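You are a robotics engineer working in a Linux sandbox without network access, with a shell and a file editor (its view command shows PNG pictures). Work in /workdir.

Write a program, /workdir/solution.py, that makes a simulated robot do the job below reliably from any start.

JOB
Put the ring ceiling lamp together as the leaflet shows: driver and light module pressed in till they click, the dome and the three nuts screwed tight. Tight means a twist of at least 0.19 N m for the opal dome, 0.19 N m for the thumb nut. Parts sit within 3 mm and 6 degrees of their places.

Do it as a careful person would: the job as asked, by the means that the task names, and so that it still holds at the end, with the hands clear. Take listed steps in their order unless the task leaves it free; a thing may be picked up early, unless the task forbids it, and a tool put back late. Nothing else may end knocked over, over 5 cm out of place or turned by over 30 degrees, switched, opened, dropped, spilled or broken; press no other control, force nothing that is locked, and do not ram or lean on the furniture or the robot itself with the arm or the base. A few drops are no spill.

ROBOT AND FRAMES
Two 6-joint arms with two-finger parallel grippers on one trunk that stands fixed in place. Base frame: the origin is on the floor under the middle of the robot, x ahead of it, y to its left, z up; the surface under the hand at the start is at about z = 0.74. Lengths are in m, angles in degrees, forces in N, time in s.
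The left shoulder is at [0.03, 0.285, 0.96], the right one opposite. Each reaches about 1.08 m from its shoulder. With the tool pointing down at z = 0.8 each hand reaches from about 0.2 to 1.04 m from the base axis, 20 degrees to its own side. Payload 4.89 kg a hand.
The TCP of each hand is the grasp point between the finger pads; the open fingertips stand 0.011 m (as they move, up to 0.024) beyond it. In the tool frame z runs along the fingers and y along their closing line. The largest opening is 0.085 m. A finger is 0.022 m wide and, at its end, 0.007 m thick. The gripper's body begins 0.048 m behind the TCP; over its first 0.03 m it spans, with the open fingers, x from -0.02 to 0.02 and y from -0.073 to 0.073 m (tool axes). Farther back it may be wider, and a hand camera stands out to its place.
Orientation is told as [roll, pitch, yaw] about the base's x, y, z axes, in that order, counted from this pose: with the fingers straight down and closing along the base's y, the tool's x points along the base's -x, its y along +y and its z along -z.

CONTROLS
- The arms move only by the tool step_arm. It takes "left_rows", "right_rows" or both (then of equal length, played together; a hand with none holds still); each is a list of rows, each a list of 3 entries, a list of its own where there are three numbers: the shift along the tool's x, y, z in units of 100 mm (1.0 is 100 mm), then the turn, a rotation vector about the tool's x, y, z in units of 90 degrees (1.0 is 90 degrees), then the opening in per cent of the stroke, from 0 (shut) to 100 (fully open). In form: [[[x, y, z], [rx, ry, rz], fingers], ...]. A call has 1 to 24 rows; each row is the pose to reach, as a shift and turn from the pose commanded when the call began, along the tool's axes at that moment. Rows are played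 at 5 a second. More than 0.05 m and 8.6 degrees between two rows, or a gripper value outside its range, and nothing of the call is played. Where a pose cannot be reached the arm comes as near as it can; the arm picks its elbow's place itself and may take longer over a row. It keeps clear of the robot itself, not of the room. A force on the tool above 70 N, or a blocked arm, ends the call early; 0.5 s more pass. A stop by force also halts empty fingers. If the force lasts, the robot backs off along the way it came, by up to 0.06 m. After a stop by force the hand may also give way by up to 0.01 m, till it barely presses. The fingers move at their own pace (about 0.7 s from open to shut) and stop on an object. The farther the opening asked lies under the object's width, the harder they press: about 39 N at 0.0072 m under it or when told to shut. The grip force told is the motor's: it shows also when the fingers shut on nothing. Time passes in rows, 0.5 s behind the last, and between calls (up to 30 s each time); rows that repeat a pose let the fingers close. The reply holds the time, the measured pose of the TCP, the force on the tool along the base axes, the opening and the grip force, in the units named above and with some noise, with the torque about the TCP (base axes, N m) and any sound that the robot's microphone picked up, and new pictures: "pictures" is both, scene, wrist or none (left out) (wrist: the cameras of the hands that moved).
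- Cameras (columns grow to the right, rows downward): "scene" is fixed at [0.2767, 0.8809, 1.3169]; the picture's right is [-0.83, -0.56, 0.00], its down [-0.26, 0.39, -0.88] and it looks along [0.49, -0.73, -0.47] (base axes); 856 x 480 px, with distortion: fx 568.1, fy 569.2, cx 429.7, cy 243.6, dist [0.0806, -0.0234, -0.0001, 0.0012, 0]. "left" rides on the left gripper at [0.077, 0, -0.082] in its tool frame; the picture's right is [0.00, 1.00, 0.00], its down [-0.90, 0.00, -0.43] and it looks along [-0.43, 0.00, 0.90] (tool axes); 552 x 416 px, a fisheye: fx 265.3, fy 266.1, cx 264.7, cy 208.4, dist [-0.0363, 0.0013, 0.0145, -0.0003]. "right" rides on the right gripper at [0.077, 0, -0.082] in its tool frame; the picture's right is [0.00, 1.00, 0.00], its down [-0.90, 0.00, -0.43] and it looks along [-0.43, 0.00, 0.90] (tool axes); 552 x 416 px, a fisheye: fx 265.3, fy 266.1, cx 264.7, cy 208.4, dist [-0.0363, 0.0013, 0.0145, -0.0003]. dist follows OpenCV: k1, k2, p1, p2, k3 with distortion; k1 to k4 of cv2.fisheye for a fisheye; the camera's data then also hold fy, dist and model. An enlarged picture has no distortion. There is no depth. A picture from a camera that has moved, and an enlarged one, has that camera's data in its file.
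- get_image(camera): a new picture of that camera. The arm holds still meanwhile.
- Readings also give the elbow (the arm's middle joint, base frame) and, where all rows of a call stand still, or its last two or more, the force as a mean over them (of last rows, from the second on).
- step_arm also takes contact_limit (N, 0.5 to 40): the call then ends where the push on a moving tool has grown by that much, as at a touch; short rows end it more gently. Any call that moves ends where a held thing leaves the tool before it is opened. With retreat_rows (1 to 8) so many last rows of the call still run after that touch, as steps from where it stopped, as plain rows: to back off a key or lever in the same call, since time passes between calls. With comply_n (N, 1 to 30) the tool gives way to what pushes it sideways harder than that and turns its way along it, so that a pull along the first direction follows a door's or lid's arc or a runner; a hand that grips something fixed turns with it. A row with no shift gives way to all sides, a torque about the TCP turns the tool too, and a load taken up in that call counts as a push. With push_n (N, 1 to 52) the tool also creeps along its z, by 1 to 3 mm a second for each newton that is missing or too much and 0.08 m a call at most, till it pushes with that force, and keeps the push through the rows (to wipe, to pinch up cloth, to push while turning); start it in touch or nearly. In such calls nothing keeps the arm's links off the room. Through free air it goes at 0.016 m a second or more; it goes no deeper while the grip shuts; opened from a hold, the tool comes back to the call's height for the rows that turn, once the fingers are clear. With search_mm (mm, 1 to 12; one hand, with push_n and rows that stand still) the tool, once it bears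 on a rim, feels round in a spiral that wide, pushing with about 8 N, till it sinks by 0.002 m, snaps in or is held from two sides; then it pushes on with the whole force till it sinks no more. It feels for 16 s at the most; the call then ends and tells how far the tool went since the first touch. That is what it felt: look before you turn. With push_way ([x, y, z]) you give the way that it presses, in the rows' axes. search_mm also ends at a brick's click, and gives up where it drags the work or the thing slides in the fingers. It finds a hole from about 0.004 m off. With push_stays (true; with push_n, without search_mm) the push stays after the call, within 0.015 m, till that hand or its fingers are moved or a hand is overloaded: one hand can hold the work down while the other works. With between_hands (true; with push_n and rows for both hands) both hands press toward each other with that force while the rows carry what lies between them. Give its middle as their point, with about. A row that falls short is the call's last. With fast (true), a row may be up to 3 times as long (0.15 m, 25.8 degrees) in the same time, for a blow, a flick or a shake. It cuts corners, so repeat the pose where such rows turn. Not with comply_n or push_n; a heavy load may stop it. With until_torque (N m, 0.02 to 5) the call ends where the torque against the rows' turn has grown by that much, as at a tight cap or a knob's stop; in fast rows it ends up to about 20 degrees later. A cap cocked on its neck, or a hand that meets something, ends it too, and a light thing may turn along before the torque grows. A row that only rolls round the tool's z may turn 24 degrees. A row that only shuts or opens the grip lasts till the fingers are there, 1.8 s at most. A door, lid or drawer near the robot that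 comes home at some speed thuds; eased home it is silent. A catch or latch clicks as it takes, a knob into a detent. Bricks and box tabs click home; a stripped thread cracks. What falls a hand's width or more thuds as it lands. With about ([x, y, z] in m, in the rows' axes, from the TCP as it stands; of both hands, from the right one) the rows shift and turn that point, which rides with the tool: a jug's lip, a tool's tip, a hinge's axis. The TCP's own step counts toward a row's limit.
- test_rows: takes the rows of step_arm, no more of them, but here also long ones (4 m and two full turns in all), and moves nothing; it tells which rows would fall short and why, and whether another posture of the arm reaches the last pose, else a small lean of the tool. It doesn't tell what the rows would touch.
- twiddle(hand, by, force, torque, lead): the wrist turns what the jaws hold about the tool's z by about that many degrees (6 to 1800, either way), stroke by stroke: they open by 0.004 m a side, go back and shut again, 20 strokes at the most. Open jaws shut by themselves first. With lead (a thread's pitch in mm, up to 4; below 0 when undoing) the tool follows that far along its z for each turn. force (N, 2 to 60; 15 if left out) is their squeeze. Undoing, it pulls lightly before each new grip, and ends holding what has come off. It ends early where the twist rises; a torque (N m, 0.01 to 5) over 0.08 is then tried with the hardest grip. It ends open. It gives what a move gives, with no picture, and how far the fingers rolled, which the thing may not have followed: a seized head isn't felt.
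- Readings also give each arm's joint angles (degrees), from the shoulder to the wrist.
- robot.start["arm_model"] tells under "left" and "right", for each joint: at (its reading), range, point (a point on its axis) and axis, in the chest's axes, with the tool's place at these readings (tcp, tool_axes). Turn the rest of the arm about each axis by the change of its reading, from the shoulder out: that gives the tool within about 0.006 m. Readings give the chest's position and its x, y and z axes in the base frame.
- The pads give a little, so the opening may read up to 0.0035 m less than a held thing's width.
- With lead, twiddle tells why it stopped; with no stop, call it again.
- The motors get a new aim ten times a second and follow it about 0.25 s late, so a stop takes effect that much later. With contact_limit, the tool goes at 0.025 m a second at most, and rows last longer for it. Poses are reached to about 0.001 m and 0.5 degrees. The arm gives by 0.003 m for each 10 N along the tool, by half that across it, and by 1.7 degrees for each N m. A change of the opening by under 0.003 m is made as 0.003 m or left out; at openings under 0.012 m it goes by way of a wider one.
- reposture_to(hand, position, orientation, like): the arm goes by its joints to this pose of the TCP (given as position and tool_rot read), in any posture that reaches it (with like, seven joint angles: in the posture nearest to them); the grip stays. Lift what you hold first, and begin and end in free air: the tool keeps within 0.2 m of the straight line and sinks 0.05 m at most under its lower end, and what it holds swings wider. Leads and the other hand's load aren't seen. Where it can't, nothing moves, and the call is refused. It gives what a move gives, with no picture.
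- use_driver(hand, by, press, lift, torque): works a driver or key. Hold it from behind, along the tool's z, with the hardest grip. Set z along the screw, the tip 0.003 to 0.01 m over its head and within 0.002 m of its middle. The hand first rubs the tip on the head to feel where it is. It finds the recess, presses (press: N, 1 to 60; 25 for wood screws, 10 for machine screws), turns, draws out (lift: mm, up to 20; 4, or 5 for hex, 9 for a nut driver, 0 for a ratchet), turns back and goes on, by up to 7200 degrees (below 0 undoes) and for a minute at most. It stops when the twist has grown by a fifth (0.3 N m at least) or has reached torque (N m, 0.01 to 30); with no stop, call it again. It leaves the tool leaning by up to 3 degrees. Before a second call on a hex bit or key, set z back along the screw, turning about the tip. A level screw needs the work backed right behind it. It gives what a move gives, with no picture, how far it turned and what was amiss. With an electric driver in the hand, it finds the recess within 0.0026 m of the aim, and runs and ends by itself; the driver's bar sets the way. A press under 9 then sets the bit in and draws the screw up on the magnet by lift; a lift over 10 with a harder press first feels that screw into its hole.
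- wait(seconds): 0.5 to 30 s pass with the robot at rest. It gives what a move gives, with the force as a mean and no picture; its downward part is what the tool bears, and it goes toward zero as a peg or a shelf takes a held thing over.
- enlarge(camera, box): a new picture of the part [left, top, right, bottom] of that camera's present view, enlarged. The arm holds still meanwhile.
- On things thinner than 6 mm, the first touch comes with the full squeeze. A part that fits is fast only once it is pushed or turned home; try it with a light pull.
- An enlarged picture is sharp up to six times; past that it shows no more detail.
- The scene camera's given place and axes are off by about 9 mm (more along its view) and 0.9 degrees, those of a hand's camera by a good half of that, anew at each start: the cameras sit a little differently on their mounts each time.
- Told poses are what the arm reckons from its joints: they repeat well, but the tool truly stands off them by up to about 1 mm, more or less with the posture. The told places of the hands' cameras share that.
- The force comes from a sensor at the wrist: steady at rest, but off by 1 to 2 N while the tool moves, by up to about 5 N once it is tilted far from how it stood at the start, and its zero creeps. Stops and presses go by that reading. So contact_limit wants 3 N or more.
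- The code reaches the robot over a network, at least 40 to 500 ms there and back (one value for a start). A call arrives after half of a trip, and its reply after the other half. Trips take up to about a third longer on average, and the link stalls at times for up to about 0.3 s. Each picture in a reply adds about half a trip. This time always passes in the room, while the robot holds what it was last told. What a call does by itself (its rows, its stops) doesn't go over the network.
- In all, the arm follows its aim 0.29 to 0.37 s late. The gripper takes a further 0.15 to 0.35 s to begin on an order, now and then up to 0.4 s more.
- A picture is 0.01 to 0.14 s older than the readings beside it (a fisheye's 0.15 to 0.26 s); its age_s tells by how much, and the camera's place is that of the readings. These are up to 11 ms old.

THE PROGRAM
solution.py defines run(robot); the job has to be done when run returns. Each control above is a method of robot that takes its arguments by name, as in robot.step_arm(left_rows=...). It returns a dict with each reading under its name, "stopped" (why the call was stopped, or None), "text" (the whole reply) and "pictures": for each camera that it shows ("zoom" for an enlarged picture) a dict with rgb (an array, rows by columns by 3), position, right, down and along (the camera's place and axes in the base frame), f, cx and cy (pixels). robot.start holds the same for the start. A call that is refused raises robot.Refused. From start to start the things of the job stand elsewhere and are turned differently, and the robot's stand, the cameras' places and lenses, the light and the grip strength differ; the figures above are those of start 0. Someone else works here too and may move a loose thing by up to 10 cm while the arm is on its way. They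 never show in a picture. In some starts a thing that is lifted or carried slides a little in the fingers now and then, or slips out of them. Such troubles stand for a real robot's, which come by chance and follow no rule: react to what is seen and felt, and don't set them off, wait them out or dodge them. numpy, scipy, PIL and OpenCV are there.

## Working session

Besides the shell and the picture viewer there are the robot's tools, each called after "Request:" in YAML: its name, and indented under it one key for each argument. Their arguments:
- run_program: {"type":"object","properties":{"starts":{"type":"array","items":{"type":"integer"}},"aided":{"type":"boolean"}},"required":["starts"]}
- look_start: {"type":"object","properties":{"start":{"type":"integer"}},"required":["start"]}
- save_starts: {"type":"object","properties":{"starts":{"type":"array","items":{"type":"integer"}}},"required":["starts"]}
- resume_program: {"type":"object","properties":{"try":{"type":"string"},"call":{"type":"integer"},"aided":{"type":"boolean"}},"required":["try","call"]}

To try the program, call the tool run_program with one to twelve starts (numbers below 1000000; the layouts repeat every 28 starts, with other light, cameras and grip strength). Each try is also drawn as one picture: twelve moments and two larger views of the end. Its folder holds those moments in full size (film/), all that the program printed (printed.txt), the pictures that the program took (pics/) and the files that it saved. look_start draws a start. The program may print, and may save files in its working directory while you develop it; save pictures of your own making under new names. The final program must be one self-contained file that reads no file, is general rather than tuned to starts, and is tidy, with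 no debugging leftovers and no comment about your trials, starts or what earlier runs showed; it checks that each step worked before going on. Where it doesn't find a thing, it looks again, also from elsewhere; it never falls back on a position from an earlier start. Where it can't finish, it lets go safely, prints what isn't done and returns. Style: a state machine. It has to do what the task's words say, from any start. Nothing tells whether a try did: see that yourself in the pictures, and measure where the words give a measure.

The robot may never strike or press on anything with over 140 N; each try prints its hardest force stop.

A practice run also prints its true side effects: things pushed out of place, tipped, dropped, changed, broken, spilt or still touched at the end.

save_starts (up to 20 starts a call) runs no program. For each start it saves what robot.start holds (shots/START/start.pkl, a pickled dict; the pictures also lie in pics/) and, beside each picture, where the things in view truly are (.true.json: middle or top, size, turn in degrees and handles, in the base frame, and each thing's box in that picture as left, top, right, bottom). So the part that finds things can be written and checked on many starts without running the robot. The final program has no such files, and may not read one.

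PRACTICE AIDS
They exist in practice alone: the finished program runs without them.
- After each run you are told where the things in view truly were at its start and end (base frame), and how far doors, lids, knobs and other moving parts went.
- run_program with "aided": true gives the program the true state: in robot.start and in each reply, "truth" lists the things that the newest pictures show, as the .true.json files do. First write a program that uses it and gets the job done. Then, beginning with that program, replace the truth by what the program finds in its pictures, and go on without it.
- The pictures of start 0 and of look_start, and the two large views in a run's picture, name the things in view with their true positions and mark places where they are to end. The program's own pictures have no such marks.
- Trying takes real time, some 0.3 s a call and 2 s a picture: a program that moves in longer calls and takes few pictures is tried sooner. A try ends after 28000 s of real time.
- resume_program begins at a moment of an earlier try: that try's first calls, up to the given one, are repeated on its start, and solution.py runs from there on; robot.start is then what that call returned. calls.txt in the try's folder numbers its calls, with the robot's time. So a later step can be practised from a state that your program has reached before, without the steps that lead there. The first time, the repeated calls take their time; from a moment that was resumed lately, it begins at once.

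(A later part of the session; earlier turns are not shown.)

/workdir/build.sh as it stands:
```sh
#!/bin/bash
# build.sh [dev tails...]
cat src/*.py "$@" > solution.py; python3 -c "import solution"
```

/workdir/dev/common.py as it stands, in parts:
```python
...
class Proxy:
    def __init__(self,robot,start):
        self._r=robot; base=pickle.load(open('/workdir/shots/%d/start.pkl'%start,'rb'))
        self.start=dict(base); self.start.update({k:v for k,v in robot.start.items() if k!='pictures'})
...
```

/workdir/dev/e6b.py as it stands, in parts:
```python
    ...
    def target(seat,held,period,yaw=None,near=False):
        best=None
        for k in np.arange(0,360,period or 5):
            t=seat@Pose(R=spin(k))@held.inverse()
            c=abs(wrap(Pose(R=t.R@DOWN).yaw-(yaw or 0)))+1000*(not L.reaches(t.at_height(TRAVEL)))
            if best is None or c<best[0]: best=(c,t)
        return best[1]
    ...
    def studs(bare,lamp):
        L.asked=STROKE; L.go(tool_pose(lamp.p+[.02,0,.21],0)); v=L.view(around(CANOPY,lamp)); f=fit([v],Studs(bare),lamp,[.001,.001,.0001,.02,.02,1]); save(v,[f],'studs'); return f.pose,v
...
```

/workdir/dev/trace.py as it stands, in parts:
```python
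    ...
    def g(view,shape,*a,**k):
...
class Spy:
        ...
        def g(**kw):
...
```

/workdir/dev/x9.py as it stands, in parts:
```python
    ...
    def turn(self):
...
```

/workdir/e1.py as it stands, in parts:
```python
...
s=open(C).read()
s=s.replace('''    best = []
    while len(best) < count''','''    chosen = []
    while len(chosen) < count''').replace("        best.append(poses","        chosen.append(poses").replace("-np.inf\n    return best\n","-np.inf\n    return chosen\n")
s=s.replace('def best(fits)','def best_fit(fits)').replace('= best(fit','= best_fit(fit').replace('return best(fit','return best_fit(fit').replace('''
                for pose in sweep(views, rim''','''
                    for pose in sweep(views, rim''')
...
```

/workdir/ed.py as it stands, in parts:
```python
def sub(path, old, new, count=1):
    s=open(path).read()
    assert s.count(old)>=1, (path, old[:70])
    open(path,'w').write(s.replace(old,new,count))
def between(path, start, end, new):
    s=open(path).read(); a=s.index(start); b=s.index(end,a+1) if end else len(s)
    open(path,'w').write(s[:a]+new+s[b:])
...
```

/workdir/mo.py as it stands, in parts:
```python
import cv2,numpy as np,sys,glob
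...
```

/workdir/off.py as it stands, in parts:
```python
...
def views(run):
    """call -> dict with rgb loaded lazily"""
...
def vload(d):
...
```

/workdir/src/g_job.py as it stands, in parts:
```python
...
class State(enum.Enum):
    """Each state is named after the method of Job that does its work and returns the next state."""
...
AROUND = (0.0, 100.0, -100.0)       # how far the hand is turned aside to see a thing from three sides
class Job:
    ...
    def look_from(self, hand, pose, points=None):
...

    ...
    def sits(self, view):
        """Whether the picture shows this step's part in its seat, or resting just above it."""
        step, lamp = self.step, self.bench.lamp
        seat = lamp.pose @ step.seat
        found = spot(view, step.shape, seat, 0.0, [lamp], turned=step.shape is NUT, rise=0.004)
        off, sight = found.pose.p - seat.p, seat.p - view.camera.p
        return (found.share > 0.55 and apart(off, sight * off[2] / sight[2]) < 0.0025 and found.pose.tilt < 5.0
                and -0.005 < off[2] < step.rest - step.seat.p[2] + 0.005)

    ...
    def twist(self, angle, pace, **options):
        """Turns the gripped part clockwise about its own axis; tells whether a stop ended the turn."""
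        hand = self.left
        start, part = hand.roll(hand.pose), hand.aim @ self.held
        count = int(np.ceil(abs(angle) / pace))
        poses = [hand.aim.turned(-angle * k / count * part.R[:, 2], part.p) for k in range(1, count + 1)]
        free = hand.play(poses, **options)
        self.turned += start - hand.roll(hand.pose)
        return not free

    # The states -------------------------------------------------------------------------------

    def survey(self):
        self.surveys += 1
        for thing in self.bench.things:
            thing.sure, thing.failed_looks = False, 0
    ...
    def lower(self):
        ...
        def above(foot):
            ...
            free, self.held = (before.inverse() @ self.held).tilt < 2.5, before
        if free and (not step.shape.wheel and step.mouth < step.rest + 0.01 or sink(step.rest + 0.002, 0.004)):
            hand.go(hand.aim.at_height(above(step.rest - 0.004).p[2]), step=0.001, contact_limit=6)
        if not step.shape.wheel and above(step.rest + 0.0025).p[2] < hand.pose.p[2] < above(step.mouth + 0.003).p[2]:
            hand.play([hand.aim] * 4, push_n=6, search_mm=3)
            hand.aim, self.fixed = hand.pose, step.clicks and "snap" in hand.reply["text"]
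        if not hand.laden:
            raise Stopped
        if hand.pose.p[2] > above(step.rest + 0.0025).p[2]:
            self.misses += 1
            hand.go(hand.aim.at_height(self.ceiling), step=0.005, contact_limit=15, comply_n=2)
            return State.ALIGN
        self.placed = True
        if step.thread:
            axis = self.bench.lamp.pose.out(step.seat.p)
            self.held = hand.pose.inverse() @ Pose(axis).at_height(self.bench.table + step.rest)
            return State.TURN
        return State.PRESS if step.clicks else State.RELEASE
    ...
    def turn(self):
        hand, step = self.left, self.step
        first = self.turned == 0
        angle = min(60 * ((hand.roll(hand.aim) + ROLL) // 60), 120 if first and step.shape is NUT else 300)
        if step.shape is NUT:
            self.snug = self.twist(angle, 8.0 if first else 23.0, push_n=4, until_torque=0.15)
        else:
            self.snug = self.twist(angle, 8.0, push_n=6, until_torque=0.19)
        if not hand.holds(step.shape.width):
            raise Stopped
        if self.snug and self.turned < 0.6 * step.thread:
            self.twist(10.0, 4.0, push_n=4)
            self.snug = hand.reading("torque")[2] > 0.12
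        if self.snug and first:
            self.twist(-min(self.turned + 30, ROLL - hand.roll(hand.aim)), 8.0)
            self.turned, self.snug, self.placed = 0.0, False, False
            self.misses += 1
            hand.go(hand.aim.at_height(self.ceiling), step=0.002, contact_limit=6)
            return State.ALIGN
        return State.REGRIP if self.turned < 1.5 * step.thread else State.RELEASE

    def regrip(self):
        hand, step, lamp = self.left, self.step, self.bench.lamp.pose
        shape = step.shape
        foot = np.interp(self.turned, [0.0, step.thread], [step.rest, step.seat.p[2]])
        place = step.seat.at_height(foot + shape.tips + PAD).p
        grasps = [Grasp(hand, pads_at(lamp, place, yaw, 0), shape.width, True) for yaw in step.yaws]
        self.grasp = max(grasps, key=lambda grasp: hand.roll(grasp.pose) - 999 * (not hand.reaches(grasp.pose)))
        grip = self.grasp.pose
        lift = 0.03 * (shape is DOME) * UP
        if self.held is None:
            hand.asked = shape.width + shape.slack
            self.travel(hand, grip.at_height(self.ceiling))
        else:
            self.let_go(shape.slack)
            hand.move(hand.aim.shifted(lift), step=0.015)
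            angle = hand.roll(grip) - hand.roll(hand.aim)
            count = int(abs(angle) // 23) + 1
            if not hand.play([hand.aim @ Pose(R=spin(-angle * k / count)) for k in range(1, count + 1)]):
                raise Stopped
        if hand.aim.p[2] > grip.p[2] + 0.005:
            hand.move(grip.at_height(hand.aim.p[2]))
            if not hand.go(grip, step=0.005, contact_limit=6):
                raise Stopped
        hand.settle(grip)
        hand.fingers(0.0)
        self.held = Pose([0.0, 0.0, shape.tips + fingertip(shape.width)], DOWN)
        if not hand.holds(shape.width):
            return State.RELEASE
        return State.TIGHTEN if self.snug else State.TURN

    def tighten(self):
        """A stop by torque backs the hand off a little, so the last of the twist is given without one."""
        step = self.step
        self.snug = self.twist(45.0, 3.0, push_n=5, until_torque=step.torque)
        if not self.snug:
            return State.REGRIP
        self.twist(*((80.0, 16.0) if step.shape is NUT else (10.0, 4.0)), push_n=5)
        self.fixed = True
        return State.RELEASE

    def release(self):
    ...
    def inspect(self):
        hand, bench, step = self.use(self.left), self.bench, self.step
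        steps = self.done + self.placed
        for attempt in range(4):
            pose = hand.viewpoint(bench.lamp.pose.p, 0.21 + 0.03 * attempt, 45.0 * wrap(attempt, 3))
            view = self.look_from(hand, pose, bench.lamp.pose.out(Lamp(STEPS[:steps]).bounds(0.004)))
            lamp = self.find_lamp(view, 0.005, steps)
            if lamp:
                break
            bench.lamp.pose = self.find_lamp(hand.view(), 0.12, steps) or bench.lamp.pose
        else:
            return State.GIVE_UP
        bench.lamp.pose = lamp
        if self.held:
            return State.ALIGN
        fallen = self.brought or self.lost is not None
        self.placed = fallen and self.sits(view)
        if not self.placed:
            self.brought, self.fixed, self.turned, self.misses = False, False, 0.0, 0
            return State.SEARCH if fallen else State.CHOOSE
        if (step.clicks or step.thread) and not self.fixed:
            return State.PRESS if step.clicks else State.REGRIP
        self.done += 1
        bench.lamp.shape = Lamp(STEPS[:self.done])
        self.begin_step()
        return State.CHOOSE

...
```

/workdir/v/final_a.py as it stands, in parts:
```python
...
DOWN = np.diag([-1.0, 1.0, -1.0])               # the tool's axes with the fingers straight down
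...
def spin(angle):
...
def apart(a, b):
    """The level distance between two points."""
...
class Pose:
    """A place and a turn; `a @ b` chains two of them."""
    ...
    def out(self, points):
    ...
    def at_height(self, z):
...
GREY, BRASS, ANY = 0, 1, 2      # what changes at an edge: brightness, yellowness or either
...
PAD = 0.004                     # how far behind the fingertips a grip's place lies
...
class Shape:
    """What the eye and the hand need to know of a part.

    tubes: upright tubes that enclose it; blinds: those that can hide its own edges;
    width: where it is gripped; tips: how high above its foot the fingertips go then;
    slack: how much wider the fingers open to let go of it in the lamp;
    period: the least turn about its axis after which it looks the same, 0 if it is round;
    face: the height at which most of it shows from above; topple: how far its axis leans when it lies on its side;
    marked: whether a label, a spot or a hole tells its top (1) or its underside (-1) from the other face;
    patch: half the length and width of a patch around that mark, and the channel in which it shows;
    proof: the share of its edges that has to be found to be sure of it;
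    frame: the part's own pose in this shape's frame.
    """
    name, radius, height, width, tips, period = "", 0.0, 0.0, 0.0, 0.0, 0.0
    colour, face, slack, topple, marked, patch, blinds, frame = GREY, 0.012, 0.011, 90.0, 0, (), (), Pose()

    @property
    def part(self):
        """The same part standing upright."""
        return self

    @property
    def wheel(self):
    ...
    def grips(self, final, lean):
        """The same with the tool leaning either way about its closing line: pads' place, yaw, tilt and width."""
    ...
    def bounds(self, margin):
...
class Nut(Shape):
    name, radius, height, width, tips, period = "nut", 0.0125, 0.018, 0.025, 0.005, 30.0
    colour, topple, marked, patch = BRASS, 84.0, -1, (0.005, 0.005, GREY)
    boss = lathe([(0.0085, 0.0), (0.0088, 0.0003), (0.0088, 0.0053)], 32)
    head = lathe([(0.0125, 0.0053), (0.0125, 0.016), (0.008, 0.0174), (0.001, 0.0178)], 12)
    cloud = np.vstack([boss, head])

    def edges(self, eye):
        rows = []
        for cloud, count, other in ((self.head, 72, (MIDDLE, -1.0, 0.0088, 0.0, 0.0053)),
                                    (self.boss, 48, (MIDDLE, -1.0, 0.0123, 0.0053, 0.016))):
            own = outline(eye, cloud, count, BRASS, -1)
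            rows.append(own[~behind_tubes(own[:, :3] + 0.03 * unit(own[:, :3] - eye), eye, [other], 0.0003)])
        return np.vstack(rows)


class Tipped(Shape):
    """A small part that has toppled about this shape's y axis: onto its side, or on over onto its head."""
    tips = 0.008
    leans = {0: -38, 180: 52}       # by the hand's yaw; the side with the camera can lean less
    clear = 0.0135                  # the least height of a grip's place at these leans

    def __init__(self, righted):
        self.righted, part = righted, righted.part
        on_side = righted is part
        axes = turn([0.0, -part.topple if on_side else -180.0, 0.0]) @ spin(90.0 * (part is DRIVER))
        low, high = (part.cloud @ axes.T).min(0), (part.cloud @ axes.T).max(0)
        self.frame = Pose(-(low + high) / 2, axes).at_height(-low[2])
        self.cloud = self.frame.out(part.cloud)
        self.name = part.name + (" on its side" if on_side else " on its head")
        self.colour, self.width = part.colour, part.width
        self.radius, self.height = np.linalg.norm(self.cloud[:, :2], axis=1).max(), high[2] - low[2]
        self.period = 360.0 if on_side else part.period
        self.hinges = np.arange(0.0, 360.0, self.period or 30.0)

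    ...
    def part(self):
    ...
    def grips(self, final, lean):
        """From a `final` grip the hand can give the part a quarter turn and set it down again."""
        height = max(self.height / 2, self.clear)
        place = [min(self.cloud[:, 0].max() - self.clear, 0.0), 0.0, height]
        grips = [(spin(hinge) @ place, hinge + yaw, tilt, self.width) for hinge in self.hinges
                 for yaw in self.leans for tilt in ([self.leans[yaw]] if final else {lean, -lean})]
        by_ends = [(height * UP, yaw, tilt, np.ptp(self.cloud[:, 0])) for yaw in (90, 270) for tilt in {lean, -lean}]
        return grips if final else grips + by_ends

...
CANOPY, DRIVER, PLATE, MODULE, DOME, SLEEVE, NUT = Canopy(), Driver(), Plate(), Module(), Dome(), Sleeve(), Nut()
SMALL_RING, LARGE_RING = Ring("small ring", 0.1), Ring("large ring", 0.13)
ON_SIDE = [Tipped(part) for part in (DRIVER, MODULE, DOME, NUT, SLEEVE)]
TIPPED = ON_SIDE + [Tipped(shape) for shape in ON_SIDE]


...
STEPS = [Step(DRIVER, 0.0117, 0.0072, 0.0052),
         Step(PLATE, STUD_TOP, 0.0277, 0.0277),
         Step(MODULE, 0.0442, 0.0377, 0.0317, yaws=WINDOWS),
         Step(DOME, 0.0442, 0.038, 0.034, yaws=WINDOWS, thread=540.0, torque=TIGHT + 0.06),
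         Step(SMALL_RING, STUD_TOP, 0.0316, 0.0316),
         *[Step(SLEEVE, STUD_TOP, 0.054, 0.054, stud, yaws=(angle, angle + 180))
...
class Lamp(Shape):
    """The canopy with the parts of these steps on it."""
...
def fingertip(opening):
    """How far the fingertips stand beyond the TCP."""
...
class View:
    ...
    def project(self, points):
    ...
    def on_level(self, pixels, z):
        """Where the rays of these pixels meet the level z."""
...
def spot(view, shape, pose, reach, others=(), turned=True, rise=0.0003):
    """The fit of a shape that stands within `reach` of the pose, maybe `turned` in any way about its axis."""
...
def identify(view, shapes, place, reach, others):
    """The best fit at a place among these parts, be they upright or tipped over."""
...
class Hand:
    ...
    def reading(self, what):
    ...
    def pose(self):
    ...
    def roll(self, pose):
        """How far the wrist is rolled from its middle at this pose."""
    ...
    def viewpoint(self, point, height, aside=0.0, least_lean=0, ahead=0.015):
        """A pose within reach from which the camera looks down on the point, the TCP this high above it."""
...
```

```bash
cd /workdir; grep -n "\.name" src/*; cat ed.py; cat > q.py <<'E'
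from ed import *
sub(B,'''    """A small part that has toppled about this shape's y axis: onto its side, or on over onto its head."""''','''    """A small part that has toppled about this shape's y axis, from the lie in which it is `righted`."""''')
sub(B,'''    def __init__(self, righted):
        self.righted, part = righted, righted.part
        on_side = righted is part
        axes = turn([0.0, -part.topple if on_side else -180.0, 0.0]) @ spin(90.0 * (part is DRIVER))
''','''    def __init__(self, righted, lie, topple):
        self.righted, part = righted, righted.part
        axes = turn([0.0, -topple, 0.0]) @ spin(90.0 * (part is DRIVER))
''')
sub(B,'''        self.name = part.name + (" on its side" if on_side else " on its head")
        self.colour, self.width = part.colour, part.width
''','''        self.name, self.colour, self.width = f"{part.name} on its {lie}", part.colour, part.width
''')
sub(B,"self.period = 360.0 if on_side else part.period","self.period = 360.0 if righted is part else part.period")
sub(B,'''ON_SIDE = [Tipped(part) for part in (DRIVER, MODULE, DOME, NUT, SLEEVE)]
TIPPED = ON_SIDE + [Tipped(shape) for shape in ON_SIDE]
''','''ON_SIDE = [Tipped(part, "side", 84.0 if part is NUT else 90.0) for part in (DRIVER, MODULE, DOME, NUT, SLEEVE)]
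TIPPED = ON_SIDE + [Tipped(shape, "head", 180.0) for shape in ON_SIDE] + [Tipped(NUT, "rims", 57.0)]
''')
sub(B,"    face: the height at which most of it shows from above; topple: how far its axis leans when it lies on its side;","    face: the height at which most of it shows from above;")
sub(B,"    colour, face, slack, topple, marked, patch, blinds, frame = GREY, 0.012, 0.011, 90.0, 0, (), (), Pose()","    colour, face, slack, marked, patch, blinds, frame = GREY, 0.012, 0.011, 0, (), (), Pose()")
sub(B,"    colour, topple, marked, patch = BRASS, 84.0, -1, (0.005, 0.005, GREY)","    colour, marked, patch = BRASS, -1, (0.005, 0.005, GREY)")
sub(B,'''        """From a `final` grip the hand can give the part a quarter turn and set it down again."""''','''        """From a `final` grip the hand can turn the part up and set it down again."""''')
E
python3 q.py; ./build.sh dev/common.py; cat > q.py <<'E'
from off import *
L=TIPPED[-1]; print(L.name,L.frame.out([0,0,.009]),L.height,L.radius,[ (g[0].round(4),g[1:]) for g in L.grips(True,0)])
V=views('040_start45')
for c in (311,315,802,836,840,874,899):
    v=vload(V[c]); t=[t for t in V[c]['truth'] if t['name']=='thumb nut' and t['tilt']>50][0]
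    pl=np.array(t['centre'][:2]+[.74])
    fits=[spot(v,s,Pose(pl),.016,[]) for s in [NUT,SLEEVE]+[s for s in TIPPED if s.part in (NUT,SLEEVE)]]
    f=identify(v,[NUT,SLEEVE],pl,.016,[])
    print(c,f.shape.name,round(f.share,2),f.pose.p.round(4),round(f.pose.yaw),[(x.shape.name,round(x.share,2)) for x in fits if x.share>.5])
E
python3 q.py
```

```text
src/b_shapes.py:253:        self.name, self.radius = name, radius
src/b_shapes.py:285:        self.whole, self.name = wheel, wheel.name
src/b_shapes.py:340:        self.name = part.name + (" on its side" if on_side else " on its head")
src/e_hand.py:36:        self.robot, self.name = robot, name
src/e_hand.py:48:        return np.array(self.reply[self.name + "_" + what])
src/e_hand.py:124:            self.reply = self.robot.step_arm(**{self.name + "_rows": rows}, **options)
src/e_hand.py:188:            picture = self.robot.get_image(camera=self.name)["pictures"][self.name]
src/e_hand.py:190:            whole = View(self.robot.start["pictures"][self.name], MIDDLE, STROKE, self.mount)
src/e_hand.py:197:            picture = self.robot.enlarge(camera=self.name, box=box)["pictures"]["zoom"]
src/g_job.py:82:            print("Not done:", ", ".join(step.shape.name for step in STEPS[self.done:]))
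src/g_job.py:87:            return getattr(self, state.name.lower())()
def sub(path, old, new, count=1):
    s=open(path).read()
    assert s.count(old)>=1, (path, old[:70])
    open(path,'w').write(s.replace(old,new,count))
def between(path, start, end, new):
    s=open(path).read(); a=s.index(start); b=s.index(end,a+1) if end else len(s)
    open(path,'w').write(s[:a]+new+s[b:])
A,B,C,D,E,F,G=['src/%s.py'%n for n in 'a_head b_shapes c_view d_find e_hand f_bench g_job'.split()]
nut on its rims [0.00025061 0.         0.01249855] 0.026794401873296396 0.014093315005011979 [(array([-0.0011,  0.    ,  0.0135]), (np.float64(0.0), -38, 0.025)), (array([-0.0011,  0.    ,  0.0135]), (np.float64(180.0), 52, 0.025))]
311 nut on its rims 0.91 [0.919  0.1412 0.74  ] -66 [('nut', np.float64(0.62)), ('nut on its head', np.float64(0.6)), ('nut on its rims', np.float64(0.91))]
315 nut on its rims 0.92 [0.9195 0.1408 0.74  ] -66 [('nut on its side', np.float64(0.51)), ('nut on its rims', np.float64(0.92))]
802 nut on its rims 0.91 [0.9193 0.1408 0.74  ] -66 [('sleeve on its head', np.float64(0.54)), ('nut on its rims', np.float64(0.91))]
836 nut on its rims 0.89 [0.9192 0.141  0.7399] -64 [('nut', np.float64(0.62)), ('nut on its head', np.float64(0.61)), ('nut on its rims', np.float64(0.89))]
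840 nut on its rims 0.86 [0.9195 0.1407 0.74  ] -66 [('nut on its rims', np.float64(0.86))]
874 nut on its rims 0.92 [0.9191 0.1412 0.74  ] -66 [('nut', np.float64(0.64)), ('nut on its head', np.float64(0.61)), ('nut on its rims', np.float64(0.92))]
899 nut on its rims 0.94 [0.8792 0.2185 0.7399] -67 [('nut', np.float64(0.71)), ('nut on its head', np.float64(0.6)), ('nut on its rims', np.float64(0.94))]
```

```bash
cd /workdir; nproc; cat > q.py <<'E'
from off import *
from multiprocessing import Pool
L=TIPPED[-1]
def one(a):
    run,d=a
    try: v=vload(d)
    except Exception: return None
    mid=v.on_level(v.size/2,.75) if False else None
    ts=[t for t in d['truth'] if t['name'] in('thumb nut','spacer sleeve') and t['centre'][2]<.76]
    if not ts: return None
    px=v.project(np.array([t['centre'] for t in ts])); k=np.argmin(np.linalg.norm(px-v.size/2,axis=1))
    if np.linalg.norm(px[k]-v.size/2)>80: return None
    t=ts[k]; pl=np.array(t['centre'][:2]+[.74])
    f=spot(v,L,Pose(pl),.016,[])
    if f.share<.6: return (t['name'],t['tilt'],f.share,None,None,run,d['call'])
    g=identify(v,[NUT,SLEEVE],pl,.016,[])
    return (t['name'],t['tilt'],f.share,g.shape.name,g.share,run,d['call'])
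jobs=[]
for f in sorted(glob.glob('runs/0[234]*/views.pkl')):
    run=f.split('/')[1]
    if int(run[:3])<23: continue
    try: V=views(run)
    except Exception: continue
    for d in V.values():
        if d.get('state')=='LOOK' and d['fisheye'] is None and d.get('truth') and 'file' in d:
            tipped=any(t.get('tilt',0)>40 and t['name'] in('thumb nut','spacer sleeve') for t in d['truth'])
            if tipped or int(run[:3])>=37: jobs.append((run,d))
print(len(jobs))
with Pool(4) as p: R=[r for r in p.map(one,jobs) if r]
by=collections.defaultdict(list)
for r in R: by[r[0],int(round(r[1]/10)*10)].append(r)
for k,rs in sorted(by.items()):
    print(k,len(rs),'rims share pct',np.percentile([r[2] for r in rs],[50,90,100]).round(2),'wins',[(r[5],r[6],round(r[2],2)) for r in rs if r[3]==L.name][:8])
E
time OMP_NUM_THREADS=1 python3 q.py
```

```text
2
583
('spacer sleeve', 0) 138 rims share pct [0.34 0.48 0.51] wins []
('spacer sleeve', 90) 21 rims share pct [0.37 0.43 0.45] wins []
('spacer sleeve', 180) 8 rims share pct [0.32 0.35 0.36] wins []
('thumb nut', 0) 164 rims share pct [0.63 0.69 0.76] wins []
('thumb nut', 60) 10 rims share pct [0.9  0.92 0.94] wins [('040_start45', 311, np.float64(0.91)), ('040_start45', 315, np.float64(0.92)), ('040_start45', 802, np.float64(0.91)), ('040_start45', 836, np.float64(0.89)), ('040_start45', 840, np.float64(0.86)), ('040_start45', 874, np.float64(0.92)), ('040_start45', 899, np.float64(0.94))]
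('thumb nut', 80) 44 rims share pct [0.54 0.62 0.66] wins []
('thumb nut', 180) 8 rims share pct [0.53 0.58 0.61] wins []
real	4m51.843s
user	9m32.084s
sys	0m2.232s
```

```bash
cd /workdir; for f in runs/0{25,30,32,36,37,40}_*/log.txt; do awk -v f=$f '/^c[0-9]+ t/{st=$4; prev2=prev; prev=cur; cur=$4} st=="INSPECT" && / spot / && !/spot lamp/ { for(i=1;i<=NF;i++) if($i=="sh") s=$(i+1); if (s<0.66) print f, prev, $0 }' $f; done | cut -c1-150 | grep -v RECOVER | head -40
```

```text
runs/025_start38/log.txt RELEASE      f116 pic745 spot nut (729.2 233.7 841.3 l-0.1,0.1 y117.8) sh 0.62 n 72
runs/032_start87/log.txt RELEASE      f093 pic508 spot sleeve (646.8 82.8 795.3 l0.2,0.2 y-86.7) sh 0.64 n 53
runs/037_start174/log.txt RELEASE      f098 pic543 spot nut (743.4 232.4 842.3 l-0.1,-0.0 y1.7) sh 0.60 n 72
runs/037_start174/log.txt RELEASE      f106 pic639 spot nut (691.4 130.7 842.4 l-0.1,-0.0 y10.5) sh 0.61 n 72
runs/040_start42/log.txt RELEASE      f106 pic597 spot nut (715.0 193.7 842.5 l-0.2,-0.2 y12.2) sh 0.53 n 72
runs/040_start45/log.txt RELEASE      f152 pic955 spot nut (654.6 51.0 841.6 l-0.0,0.0 y-115.9) sh 0.08 n 72
runs/040_start51/log.txt RELEASE      f125 pic820 spot nut (618.7 76.5 839.7 l0.0,0.0 y-80.2) sh 0.65 n 72
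```

```bash
cd /workdir; for f in runs/0{25,30,32,36,37,40}_*/log.txt; do awk -v f=$f '/^c[0-9]+ t/{st=$4; prev=cur; cur=$4} st=="INSPECT" && / spot / && !/spot lamp/ { for(i=1;i<=NF;i++) if($i=="sh") s=$(i+1); if (s<0.66 && s>0.2) print f, prev, $0 }' $f; done | cut -c1-150 | grep RECOVER | head -40; grep -n -B12 -A12 "f030" runs/036_start142/log.txt | cut -c1-170
```

```text
runs/036_start142/log.txt RECOVER      f030 pic170 spot cover plate (840.2 134.6 764.1 l0.0,0.4 y-66.8) sh 0.35 n 126
runs/040_start45/log.txt RECOVER      f019 pic108 spot cover plate (801.3 153.1 766.5 l-1.1,-1.0 y-86.4) sh 0.24 n 152
runs/040_start49/log.txt RECOVER      f018 pic106 spot cover plate (736.3 131.3 764.5 l0.1,-0.6 y-93.9) sh 0.27 n 161
runs/040_start51/log.txt RECOVER      f018 pic104 spot cover plate (655.5 133.3 766.0 l-0.3,1.1 y-93.8) sh 0.25 n 167
62-c145 t276 cpu35 LOOK cover plate w85.2 [cover plate (877.5 306.3 740.0 l0.0,0.0 y0.0)]
63-     f026 pic148 identify cover plate (876.9 306.1 739.7 l-0.0,0.0 y25.8) sh 1.00 n 200 next 
64-c148 t280 cpu36 PICK cover plate w85.2
65-     grasp ('left', '(876.9 306.1 764.4 l-0.0,0.0 y-4.2)', 0.0492, True, 'roll -5 stretch 0.716')
66-     f027 pic151 spot cover plate (877.1 306.5 739.7 l-0.0,0.0 y25.9) sh 0.98 n 199
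67-     f028 pic160 spot_held cover plate (877.6 306.0 783.8 l0.0,0.2 y26.1) sh 0.90 n 163 held (-0.9 -0.2 25.2 l0.0,0.1 y-29.9)
68-c160 t298 cpu37 ALIGN cover plate w48.7
69-     c161 l  p[877.0, 306.6, 902.1] F[-1.1, 0.0, -0.3] T[0.01, -0.16, 0.0] w23.3 g2 row 4: the held thing left the tool 
70-c161 t300 cpu37 RECOVER cover plate w23.3
71-c167 t308 cpu37 INSPECT cover plate w85.2
72-     f029 pic170 spot lamp (840.2 134.5 740.1 l-0.0,0.0 y-66.7) sh 0.88 n 312
73-     lamp (840.3 134.6 740.0 l0.0,0.0 y-66.8)
74:     f030 pic170 spot cover plate (840.2 134.6 764.1 l0.0,0.4 y-66.8) sh 0.35 n 126
75-c170 t313 cpu37 SEARCH cover plate w85.2
76-c170 t313 cpu37 CHOOSE cover plate w85.2
77-c170 t313 cpu37 LOOK cover plate w85.2 [cover plate (876.8 302.0 740.0 l0.0,0.0 y0.0)]
78-     f031 pic173 identify cover plate (876.2 303.2 739.8 l-0.0,0.0 y26.2) sh 0.99 n 198 next 
79-c173 t317 cpu38 PICK cover plate w85.2
80-     grasp ('left', '(876.2 303.2 764.5 l-0.0,0.0 y-3.8)', 0.0492, True, 'roll -5 stretch 0.716')
81-     f032 pic176 spot cover plate (876.7 303.5 739.5 l-0.0,0.0 y26.0) sh 1.00 n 199
82-     f033 pic185 spot_held cover plate (877.8 302.9 783.9 l0.0,0.1 y26.0) sh 0.84 n 163 held (-1.3 -0.2 25.3 l0.1,0.2 y-29.8)
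83-c185 t335 cpu39 ALIGN cover plate w48.7
84-     f034 pic188 spot_held cover plate (840.5 134.2 879.1 l-0.1,0.3 y51.6) sh 0.96 n 168 held (-1.1 -0.2 31.0 l-0.0,0.3 y-28.5)
85-c188 t340 cpu40 LOWER cover plate w48.7
86-     f035 pic192 spot_held cover plate (840.9 134.2 860.6 l-0.3,-0.2 y53.2) sh 0.95 n 167 held (-1.1 -0.2 30.9 l0.0,0.2 y-28.4)
```

```bash
cd /workdir; cp -r src v/src_041; cat > q.py <<'E'
from ed import *
sub(G,'''        return (found.share > 0.55 and apart(off, sight''','''        return (found.share > 0.5 and apart(off, sight''')
sub(G,'''        self.turned += start - hand.roll(hand.pose)
        return not free
''','''        self.turned += start - hand.roll(hand.pose)
        return not free

    @property
    def resists(self):
        """Whether the twist lasts with the hand at rest: a thread's does, that of a passing rub doesn't."""
        return bool(self.left.reading("torque")[2] > 0.12)
''')
sub(G,'''            self.snug = hand.reading("torque")[2] > 0.12
''','''            self.snug = self.resists
''')
sub(G,'''        if hand.pose.p[2] > above(step.rest + 0.0025).p[2]:
            self.misses += 1''','''        beside = not step.shape.wheel and apart(hand.pose.p, self.target.p) > 0.006
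        if beside or hand.pose.p[2] > above(step.rest + 0.0025).p[2]:
            self.misses += 1''')
sub(G,'''    def regrip(self):
        hand, step, lamp = self.left, self.step, self.bench.lamp.pose
        shape = step.shape
        foot = np.interp(self.turned, [0.0, step.thread], [step.rest, step.seat.p[2]])
        place = step.seat.at_height(foot + shape.tips + PAD).p
''','''    def regrip(self):
        """The dome is gripped high, so that the fingers' knuckles pass over the studs."""
        hand, step, lamp = self.left, self.step, self.bench.lamp.pose
        shape = step.shape
        tips = shape.tips + 0.005 * (shape is DOME)
        foot = np.interp(self.turned, [0.0, step.thread], [step.rest, step.seat.p[2]])
        place = step.seat.at_height(foot + tips + PAD).p
''')
sub(G,"Pose([0.0, 0.0, shape.tips + fingertip(shape.width)], DOWN)","Pose([0.0, 0.0, tips + fingertip(shape.width)], DOWN)")
sub(G,'''        self.snug = self.twist(45.0, 3.0, push_n=5, until_torque=step.torque)
        if not self.snug:
            return State.REGRIP
        self.twist(*((80.0, 16.0) if step.shape is NUT else (10.0, 4.0)), push_n=5)
        self.fixed = True
        return State.RELEASE
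''','''        if self.twist(45.0, 3.0, push_n=5, until_torque=step.torque):
            self.twist(*((80.0, 16.0) if step.shape is NUT else (10.0, 4.0)), push_n=5)
            self.fixed = step.shape is NUT or self.resists
        self.snug = self.fixed
        return State.RELEASE if self.fixed else State.REGRIP
''')
sub(G,'''        self.placed = fallen and self.sits(view)
''','''        more = (self.look_from(hand, hand.viewpoint(lamp.p, 0.21, aside), bounds) for aside in AROUND[1:] * self.placed)
        self.placed = fallen and any(map(self.sits, itertools.chain([view], more)))
''')
sub(G,'''            view = self.look_from(hand, pose, bench.lamp.pose.out(Lamp(STEPS[:steps]).bounds(0.004)))
''','''            bounds = bench.lamp.pose.out(Lamp(STEPS[:steps]).bounds(0.004))
            view = self.look_from(hand, pose, bounds)
''')
E
python3 q.py; grep -n -A28 "def inspect" src/g_job.py; for f in runs/0{37,40}_*/log.txt; do grep -A6 "TURN dome" $f | grep -v "^--" | head -0; done; python3 - <<'E'
import re,glob,numpy as np
# lateral offset between the place at the mouth (spot_held in LOWER) and the first stop
print('ok')
E
cat dev/x6.py
```

```text
580:    def inspect(self):
581-        hand, bench, step = self.use(self.left), self.bench, self.step
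582-        steps = self.done + self.placed
583-        for attempt in range(4):
584-            pose = hand.viewpoint(bench.lamp.pose.p, 0.21 + 0.03 * attempt, 45.0 * wrap(attempt, 3))
585-            bounds = bench.lamp.pose.out(Lamp(STEPS[:steps]).bounds(0.004))
586-            view = self.look_from(hand, pose, bounds)
587-            lamp = self.find_lamp(view, 0.005, steps)
588-            if lamp:
589-                break
590-            bench.lamp.pose = self.find_lamp(hand.view(), 0.12, steps) or bench.lamp.pose
591-        else:
592-            return State.GIVE_UP
593-        bench.lamp.pose = lamp
594-        if self.held:
595-            return State.ALIGN
596-        fallen = self.brought or self.lost is not None
597-        more = (self.look_from(hand, hand.viewpoint(lamp.p, 0.21, aside), bounds) for aside in AROUND[1:] * self.placed)
598-        self.placed = fallen and any(map(self.sits, itertools.chain([view], more)))
599-        if not self.placed:
600-            self.brought, self.fixed, self.turned, self.misses = False, False, 0.0, 0
601-            return State.SEARCH if fallen else State.CHOOSE
602-        if (step.clicks or step.thread) and not self.fixed:
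603-            return State.PRESS if step.clicks else State.REGRIP
604-        self.done += 1
605-        bench.lamp.shape = Lamp(STEPS[:self.done])
606-        self.begin_step()
607-        return State.CHOOSE
608-
ok

def hook(job,name):
    ins=Job.inspect; stop=int(open('/workdir/stop.txt').read()) or job.done+1
    def inspect(self):
        s=ins(self)
        return State.FINISH if self.done>=stop else s
    Job.inspect=inspect
```

```bash
cd /workdir; cat > q.py <<'E'
from ed import *
between(G,'''        fallen = self.brought or self.lost is not None
''','''        if not self.placed:
            self.brought, self.fixed''','''        fallen, sides = self.brought or self.lost is not None, AROUND[1:] if self.placed else ()
        self.placed = fallen and (self.sits(view) or any(
            self.sits(self.look_from(hand, hand.viewpoint(lamp.p, 0.21, aside), bounds)) for aside in sides))
''')
E
python3 q.py; sed -n 133,160p runs/040_start45/log.txt | cut -c1-170; echo "040_start45 307 519
040_start42 201 388" > resume.txt; ./build.sh dev/trace.py; rm -f log.txt
```

```text
c269 t463 cpu45 LOOK small ring w85.3 [nut (993.9 134.4 740.0 l0.0,0.0 y0.0) aside]
     f048 pic273 identify nut (995.2 134.5 740.1 l-0.0,-0.0 y6.0) sh 0.94 n 71 next nut on its head 0.85, nut on its side 0.59
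c273 t467 cpu48 PICK small ring w85.3
     grasp ('left', '(989.9 138.7 770.9 l-12.6,-15.5 y-39.0)', 0.025, False, 'roll -31 stretch 0.791')
     f049 pic278 spot nut (995.2 134.4 740.2 l-0.0,-0.0 y5.7) sh 1.00 n 60
     f050 pic287 spot_held nut (994.7 134.3 785.0 l-0.7,-0.3 y5.8) sh 1.00 n 45 held (3.8 -0.5 31.3 l0.5,19.0 y-44.7)
c287 t490 cpu48 SET_DOWN small ring w24.8
     c288 l  p[981.2, 156.5, 909.0] F[-1.0, 2.5, -1.4] T[-0.4, -0.21, -0.09] w0.0 g26 row 5: the held thing left the tool 
c288 t492 cpu48 RECOVER small ring w0.0
c294 t499 cpu49 INSPECT small ring w85.3
     f051 pic297 spot lamp (803.1 153.8 740.1 l-0.0,0.0 y-87.7) sh 0.83 n 277
     lamp (803.5 154.0 740.0 l0.0,0.0 y-88.1)
     f052 pic297 spot small ring (801.8 154.1 771.4 l-0.1,-0.1 y-88.4) sh 0.04 n 184
c297 t503 cpu49 SEARCH small ring w85.3
c307 t519 cpu50 CHOOSE small ring w85.3
c307 t519 cpu50 LOOK small ring w85.3 [nut (918.7 141.3 740.0 l0.0,0.0 y0.0) aside]
     f053 pic311 identify nut (919.1 141.3 740.0 l0.0,-0.0 y25.6) sh 0.67 n 72 next nut on its head 0.61
c311 t524 cpu53 CHOOSE small ring w85.3
c311 t524 cpu53 LOOK small ring w85.3 [nut (918.7 141.3 740.0 l0.0,0.0 y0.0) aside]
     f054 pic315 identify nut (920.4 141.3 740.0 l0.0,0.0 y46.8) sh 0.51 n 72 next nut on its side 0.52
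c315 t532 cpu57 CHOOSE small ring w85.3
c315 t532 cpu57 LOOK small ring w85.3 [small ring (715.2 500.2 740.0 l0.0,0.0 y0.0)]
     f055 pic318 identify small ring (715.9 497.2 739.4 l-0.0,0.0 y2.2) sh 0.92 n 216 next 
c318 t540 cpu58 PICK small ring w85.3
     grasp ('left', '(657.4 571.6 771.7 l-0.0,0.0 y38.2)', 0.011, True, 'roll 12 stretch 0.506')
     f056 pic321 spot small ring (717.0 497.3 739.0 l-0.0,0.0 y2.1) sh 0.91 n 238
     f057 pic330 spot_held small ring (716.5 496.0 784.8 l-0.1,0.1 y1.4) sh 0.88 n 133 held (1.3 -95.2 31.0 l0.1,0.1 y36.8)
c330 t557 cpu59 ALIGN small ring w10.5
```

Request:
resume_program:
  try: "040_start45"
  call: 307
  aided: true

```text
start 45: the program ran to its end; ended at 1750 s after 724 calls; force stops 0; side effects: none; picture: runs/042_start45/film.png
truly, at the start (base frame, m): lamp canopy middle [0.802, 0.155, 0.796], turned -87.0 degrees; cover plate middle [0.908, 0.391, 0.748], turned -80.0 degrees; small light ring middle [0.716, 0.499, 0.754], turned -118.0 degrees; large light ring middle [0.862, -0.255, 0.754], turned -118.0 degrees; spacer sleeve middle [0.654, 0.316, 0.753], turned 37.0 degrees; spacer sleeve middle [0.628, 0.042, 0.753], turned -13.0 degrees; spacer sleeve middle [0.664, 0.274, 0.753], turned -177.0 degrees; lamp driver middle [0.598, -0.034, 0.75], turned -174.0 degrees; light module middle [0.697, -0.01, 0.752], turned -142.0 degrees; opal dome middle [0.965, 0.048, 0.76], turned -84.0 degrees; thumb nut middle [0.996, 0.136, 0.749], turned -24.0 degrees; thumb nut middle [0.765, 0.008, 0.749], turned -161.0 degrees; thumb nut middle [0.631, 0.16, 0.749], turned 21.0 degrees
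truly, at the end (base frame, m): lamp canopy middle [0.806, 0.222, 0.796], turned -65.0 degrees; cover plate middle [0.806, 0.221, 0.776], turned -65.0 degrees; small light ring middle [0.806, 0.222, 0.786], turned -65.0 degrees; large light ring middle [0.805, 0.222, 0.834], turned -65.0 degrees; spacer sleeve middle [0.801, 0.156, 0.807], turned -58.0 degrees; spacer sleeve middle [0.866, 0.251, 0.807], turned 45.0 degrees; spacer sleeve middle [0.751, 0.259, 0.807], turned -149.0 degrees; opal dome middle [0.805, 0.222, 0.793], turned -114.0 degrees; thumb nut middle [0.752, 0.26, 0.851], turned 114.0 degrees; thumb nut middle [0.801, 0.156, 0.851], turned 82.0 degrees; thumb nut middle [0.866, 0.25, 0.851], turned 143.0 degrees
done 12 t1750 cpu102 look18 pick18 draw_l2 set_do7 lower8 recove1 survey1
```

```bash
cd /workdir; sed -n 1,48p runs/042_start45/log.txt | cut -c1-170; python3 tt.py 042_start45; echo 0 > stop.txt; ./build.sh dev/trace.py dev/x6.py; rm -f log.txt
```

```text
c307 t0 cpu0 LOOK small ring w85.3 [nut (918.7 141.3 740.0 l0.0,0.0 y0.0) aside]
     f001 pic311 identify nut on its rims (919.0 141.2 739.9 l-0.0,0.0 y-65.5) sh 0.92 n 62 next nut 0.64, nut on its head 0.60
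c311 t524 cpu4 PICK small ring w85.3
     grasp None
     grasp None
     grasp ('left', '(917.9 143.8 773.2 l-4.6,-2.1 y-65.5)', 0.025, False, 'roll -57 stretch 0.780')
c311 t524 cpu5 CHOOSE small ring w85.3
c311 t524 cpu5 DRAW_LAMP small ring w85.3
c317 t542 cpu5 INSPECT small ring w40.0
     f002 pic322 spot lamp (804.0 158.4 740.0 l0.0,0.0 y-89.4) sh 0.15 n 305
     lamp None
     f003 pic323 spot lamp (786.0 164.9 740.0 l0.0,0.0 y-73.5) sh 0.82 n 278
     lamp (786.3 164.8 740.0 l0.0,0.0 y-73.5)
     f004 pic326 spot lamp (787.0 165.0 740.0 l-0.0,0.0 y-73.6) sh 0.78 n 305
     lamp (787.5 164.9 740.0 l0.0,0.0 y-73.5)
c326 t556 cpu9 CHOOSE small ring w84.8
c326 t556 cpu9 LOOK small ring w84.8 [nut on its rims (919.0 141.2 739.9 l-0.0,0.0 y-65.5) aside]
     f005 pic330 identify nut on its rims (919.0 141.0 740.0 l-0.0,0.0 y-65.2) sh 0.94 n 64 next nut 0.61, nut on its head 0.60
c330 t560 cpu12 PICK small ring w84.8
     grasp ('left', '(917.4 140.3 773.3 l2.1,-4.5 y24.8)', np.float64(0.02485614882244236), False, 'roll 36 stretch 0.779')
     f006 pic333 spot nut on its rims (919.3 140.7 739.9 l-0.0,0.0 y-66.3) sh 0.86 n 72
     f007 pic342 spot_held nut on its rims (927.7 144.4 776.3 l6.1,-14.1 y-66.0) sh 0.51 n 37 held (-6.6 0.1 42.5 l0.3,-10.2 y90.8)
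c342 t580 cpu13 SET_DOWN small ring w19.2
     f008 pic345 spot_held nut on its rims (560.2 100.8 762.9 l-0.5,-6.3 y-96.0) sh 0.68 n 38 held (-5.9 0.6 39.3 l0.5,-16.7 y90.7)
     c348 l con4 p[565.3, 98.4, 776.5] F[-0.3, -1.7, 1.0] T[0.21, -0.03, -0.06] w19.2 g32 row 9: CONTACT 
c350 t595 cpu13 CHOOSE small ring w41.3
c350 t595 cpu13 LOOK small ring w41.3 [small ring (715.2 500.2 740.0 l0.0,0.0 y0.0)]
     f009 pic354 identify small ring (715.8 496.9 739.5 l-0.0,0.0 y2.1) sh 0.95 n 215 next 
c354 t602 cpu14 PICK small ring w84.8
     grasp ('left', '(657.4 571.3 771.8 l-0.0,0.0 y38.1)', 0.011, True, 'roll 12 stretch 0.506')
     f010 pic357 spot small ring (717.4 497.0 739.2 l-0.0,0.0 y2.0) sh 0.91 n 238
     f011 pic365 spot_held small ring (716.9 496.3 784.6 l-0.0,0.0 y1.4) sh 0.90 n 136 held (1.2 -95.1 32.0 l-0.1,0.2 y36.8)
c365 t617 cpu15 ALIGN small ring w10.5
     f012 pic368 spot_held small ring (787.8 165.3 876.5 l0.0,0.7 y46.4) sh 0.81 n 136 held (1.2 -95.0 32.3 l-0.3,0.2 y36.8)
     f013 pic369 spot lamp (788.4 165.3 740.0 l-0.0,0.0 y-73.5) sh 0.90 n 226
     lamp (788.7 165.3 740.0 l0.0,0.0 y-73.4)
c369 t623 cpu15 LOWER small ring w10.5
     f014 pic373 spot_held small ring (789.0 165.1 858.7 l-0.0,0.4 y46.4) sh 0.75 n 136 held (1.1 -95.0 32.3 l-0.4,0.1 y36.8)
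     f015 pic377 spot_held small ring (789.0 165.9 843.2 l-0.0,0.4 y46.4) sh 0.70 n 136 held (1.1 -95.0 32.3 l-0.4,0.1 y36.8)
     c379 l con6 p[694.3, 177.8, 803.8] F[-0.7, 0.3, -1.1] T[-0.05, -0.04, -0.01] w10.5 g32 row 6: CONTACT 
c379 t641 cpu17 RELEASE small ring w10.5
c381 t646 cpu17 INSPECT small ring w21.6
     f016 pic384 spot lamp (786.9 165.2 740.1 l0.0,0.0 y-73.5) sh 0.88 n 428
     lamp (787.2 165.2 740.0 l0.0,0.0 y-73.6)
     f017 pic384 spot small ring (786.9 165.1 771.8 l0.1,-0.1 y-73.5) sh 0.83 n 157
c384 t650 cpu17 CHOOSE sleeve w85.3
c384 t650 cpu17 LOOK sleeve w85.3 [sleeve (626.0 41.1 740.0 l0.0,0.0 y0.0)]
     f018 pic388 identify sleeve (627.1 41.2 740.1 l0.0,0.0 y0.0) sh 0.97 n 80 next sleeve on its head 0.82
```

Request:
resume_program:
  try: "040_start42"
  call: 201
  aided: true

```text
start 42: the program ran to its end; ended at 456 s after 31 calls; force stops 0; side effects: none; picture: runs/043_start42/film.png
truly, at the start (base frame, m): lamp canopy middle [0.712, 0.127, 0.796], turned -3.0 degrees; cover plate middle [0.848, 0.348, 0.748], turned -91.0 degrees; small light ring middle [0.542, 0.439, 0.754], turned -23.0 degrees; large light ring middle [0.758, -0.207, 0.754], turned 180.0 degrees; spacer sleeve middle [0.507, 0.075, 0.753], turned -147.0 degrees; spacer sleeve middle [0.526, 0.126, 0.753], turned 133.0 degrees; spacer sleeve middle [0.909, 0.132, 0.753], turned 95.0 degrees; lamp driver middle [0.496, 0.191, 0.75], turned 8.0 degrees; light module middle [0.562, 0.058, 0.752], turned 152.0 degrees; opal dome middle [0.886, -0.019, 0.76], turned 150.0 degrees; thumb nut middle [0.845, 0.127, 0.749], turned 146.0 degrees; thumb nut middle [0.573, 0.237, 0.749], turned 108.0 degrees; thumb nut middle [0.487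, -0.04, 0.749], turned -145.0 degrees
truly, at the end (base frame, m): lamp canopy middle [0.712, 0.127, 0.796], turned -3.0 degrees; cover plate middle [0.711, 0.126, 0.776], turned -122.0 degrees; small light ring middle [0.542, 0.439, 0.754], turned -23.0 degrees; large light ring middle [0.758, -0.207, 0.754], turned 180.0 degrees; spacer sleeve middle [0.507, 0.075, 0.753], turned -147.0 degrees; spacer sleeve middle [0.526, 0.126, 0.753], turned 133.0 degrees; spacer sleeve middle [0.909, 0.132, 0.753], turned 95.0 degrees; opal dome middle [0.711, 0.127, 0.793], turned 152.0 degrees; thumb nut middle [0.845, 0.127, 0.749], turned 146.0 degrees; thumb nut middle [0.573, 0.237, 0.749], turned 108.0 degrees; thumb nut middle [0.487, -0.04, 0.749], turned -145.0 degrees
Not done: small ring, sleeve, sleeve, sleeve, large ring, nut, nut, nut
done 4 t456 cpu0
```

```bash
cd /workdir; cat runs/043_start42/log.txt | cut -c1-170; cat tt.py; echo "040_start45 798 1374
040_start42 201 388" > resume.txt;  rm -f log.txt
```

```text
c201 t0 cpu0 TURN dome w57.3
     c202 l pus6,unt0.19 p[711.4, 128.0, 812.1] F[-0.7, 0.5, 5.9] T[-0.24, -0.06, 0.04] w57.3 g29  
     c203 l pus6,unt0.19 p[712.1, 128.4, 810.6] F[0.3, 0.4, 5.2] T[-0.21, -0.12, 0.04] w57.3 g28  
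c203 t398 cpu0 REGRIP dome turned 300 w57.3
c213 t415 cpu0 TURN dome turned 300 w57.5
     c214 l pus6,unt0.19 p[712.1, 128.2, 814.9] F[-1.3, 3.4, 6.0] T[0.02, 0.1, 0.05] w57.5 g29  
     c215 l pus6,unt0.19 p[712.8, 128.3, 814.2] F[-0.5, 1.1, 1.6] T[-0.04, -0.02, -0.24] w57.5 g29 row 10: TORQUE 
c215 t422 cpu0 REGRIP dome turned 524 w57.5
c222 t435 cpu0 TIGHTEN dome turned 524 w57.3
     c223 l pus5,unt0.25 p[712.3, 127.9, 814.7] F[1.3, 0.3, 1.0] T[-0.02, 0.1, -0.16] w57.3 g29 row 3: TORQUE 
     c224 l pus5 p[712.5, 127.9, 814.6] F[-0.6, 0.5, 5.6] T[-0.03, 0.1, 0.34] w57.3 g28  
c224 t438 cpu0 RELEASE dome turned 538 w57.3
c227 t445 cpu0 INSPECT dome turned 538 w64.0
     f001 pic230 spot lamp (711.1 127.8 740.0 l0.0,0.0 y-2.3) sh 0.63 n 305
     lamp (711.6 127.1 740.0 l0.0,0.0 y-1.9)
     f002 pic230 spot dome (710.7 127.8 776.3 l-0.1,-0.4 y-2.2) sh 1.00 n 90
c230 t450 cpu0 FINISH small ring w85.3
from off import *
import re
for run in sorted(sum((glob.glob('runs/%s_*'%a) for a in sys.argv[1:]),[])):
    vs=pickle.load(open(run+'/views.pkl','rb')); L=open(run+'/log.txt').read().split('\n'); out=[]; g=0
    for i,l in enumerate(L):
        m=re.match(r'c(\d+) .* TURN (nut|dome) w',l)
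        if m: c0=int(m.group(1)); kind=m.group(2); p=[float(x) for x in re.search(r'p\[(.*?)\]',L[i+1]).group(1).split(',')]
        if ' pus5 p' in l:
            g=re.search(r' g(\d+)',l).group(1); c1=int(l.split()[0][1:])
            a=[v for v in vs if v['call']<=c0][-1]; b=[v for v in vs if v['call']>c1][0]
            def get(v,name,near=None):
                ts=[t for t in v['truth'] if t['name']==name]
                return min(ts,key=lambda t:apart(t['centre'],np.array(p)/1000))['yaw'] if ts else np.nan
            name=NAMES[kind]; a2=[v for v in vs if v['call']<=c0 and any(t['name']=='lamp canopy' for t in v['truth'])][-1]
            d=(get(a,name)-get(a2,'lamp canopy'))-(get(b,name)-get(b,'lamp canopy'))
            out.append('%s%+.0f'%(kind[0],wrap(d-(540 if kind=='dome' else 0))))
    print(run[5:],'grip',g,*out)
```

Request:
resume_program:
  try: "040_start45"
  call: 798
  aided: true

```text
start 45: the program ran to its end; ended at 1776 s after 225 calls; force stops 0; side effects: none; picture: runs/044_start45/film.png
truly, at the start (base frame, m): lamp canopy middle [0.802, 0.155, 0.796], turned -87.0 degrees; cover plate middle [0.908, 0.391, 0.748], turned -80.0 degrees; small light ring middle [0.716, 0.499, 0.754], turned -118.0 degrees; large light ring middle [0.862, -0.255, 0.754], turned -118.0 degrees; spacer sleeve middle [0.654, 0.316, 0.753], turned 37.0 degrees; spacer sleeve middle [0.628, 0.042, 0.753], turned -13.0 degrees; spacer sleeve middle [0.664, 0.274, 0.753], turned -177.0 degrees; lamp driver middle [0.598, -0.034, 0.75], turned -174.0 degrees; light module middle [0.697, -0.01, 0.752], turned -142.0 degrees; opal dome middle [0.965, 0.048, 0.76], turned -84.0 degrees; thumb nut middle [0.996, 0.136, 0.749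], turned -24.0 degrees; thumb nut middle [0.765, 0.008, 0.749], turned -161.0 degrees; thumb nut middle [0.631, 0.16, 0.749], turned 21.0 degrees
truly, at the end (base frame, m): lamp canopy middle [0.779, -0.003, 0.796], turned -170.0 degrees; cover plate middle [0.779, -0.003, 0.776], turned -170.0 degrees; small light ring middle [0.78, -0.003, 0.786], turned -170.0 degrees; large light ring middle [0.78, -0.003, 0.834], turned -170.0 degrees; spacer sleeve middle [0.718, 0.02, 0.807], turned 14.0 degrees; spacer sleeve middle [0.791, -0.068, 0.807], turned -60.0 degrees; spacer sleeve middle [0.83, 0.039, 0.807], turned 104.0 degrees; opal dome middle [0.78, -0.003, 0.793], turned 140.0 degrees; thumb nut middle [0.903, 0.215, 0.752], turned 70.0 degrees; thumb nut middle [0.739, -0.091, 0.749], turned -138.0 degrees; thumb nut middle [0.717, 0.02, 0.851], turned 121.0 degrees
done 12 t1776 cpu50 look6 pick4 set_do2 draw_l1 recove1 lower1
```

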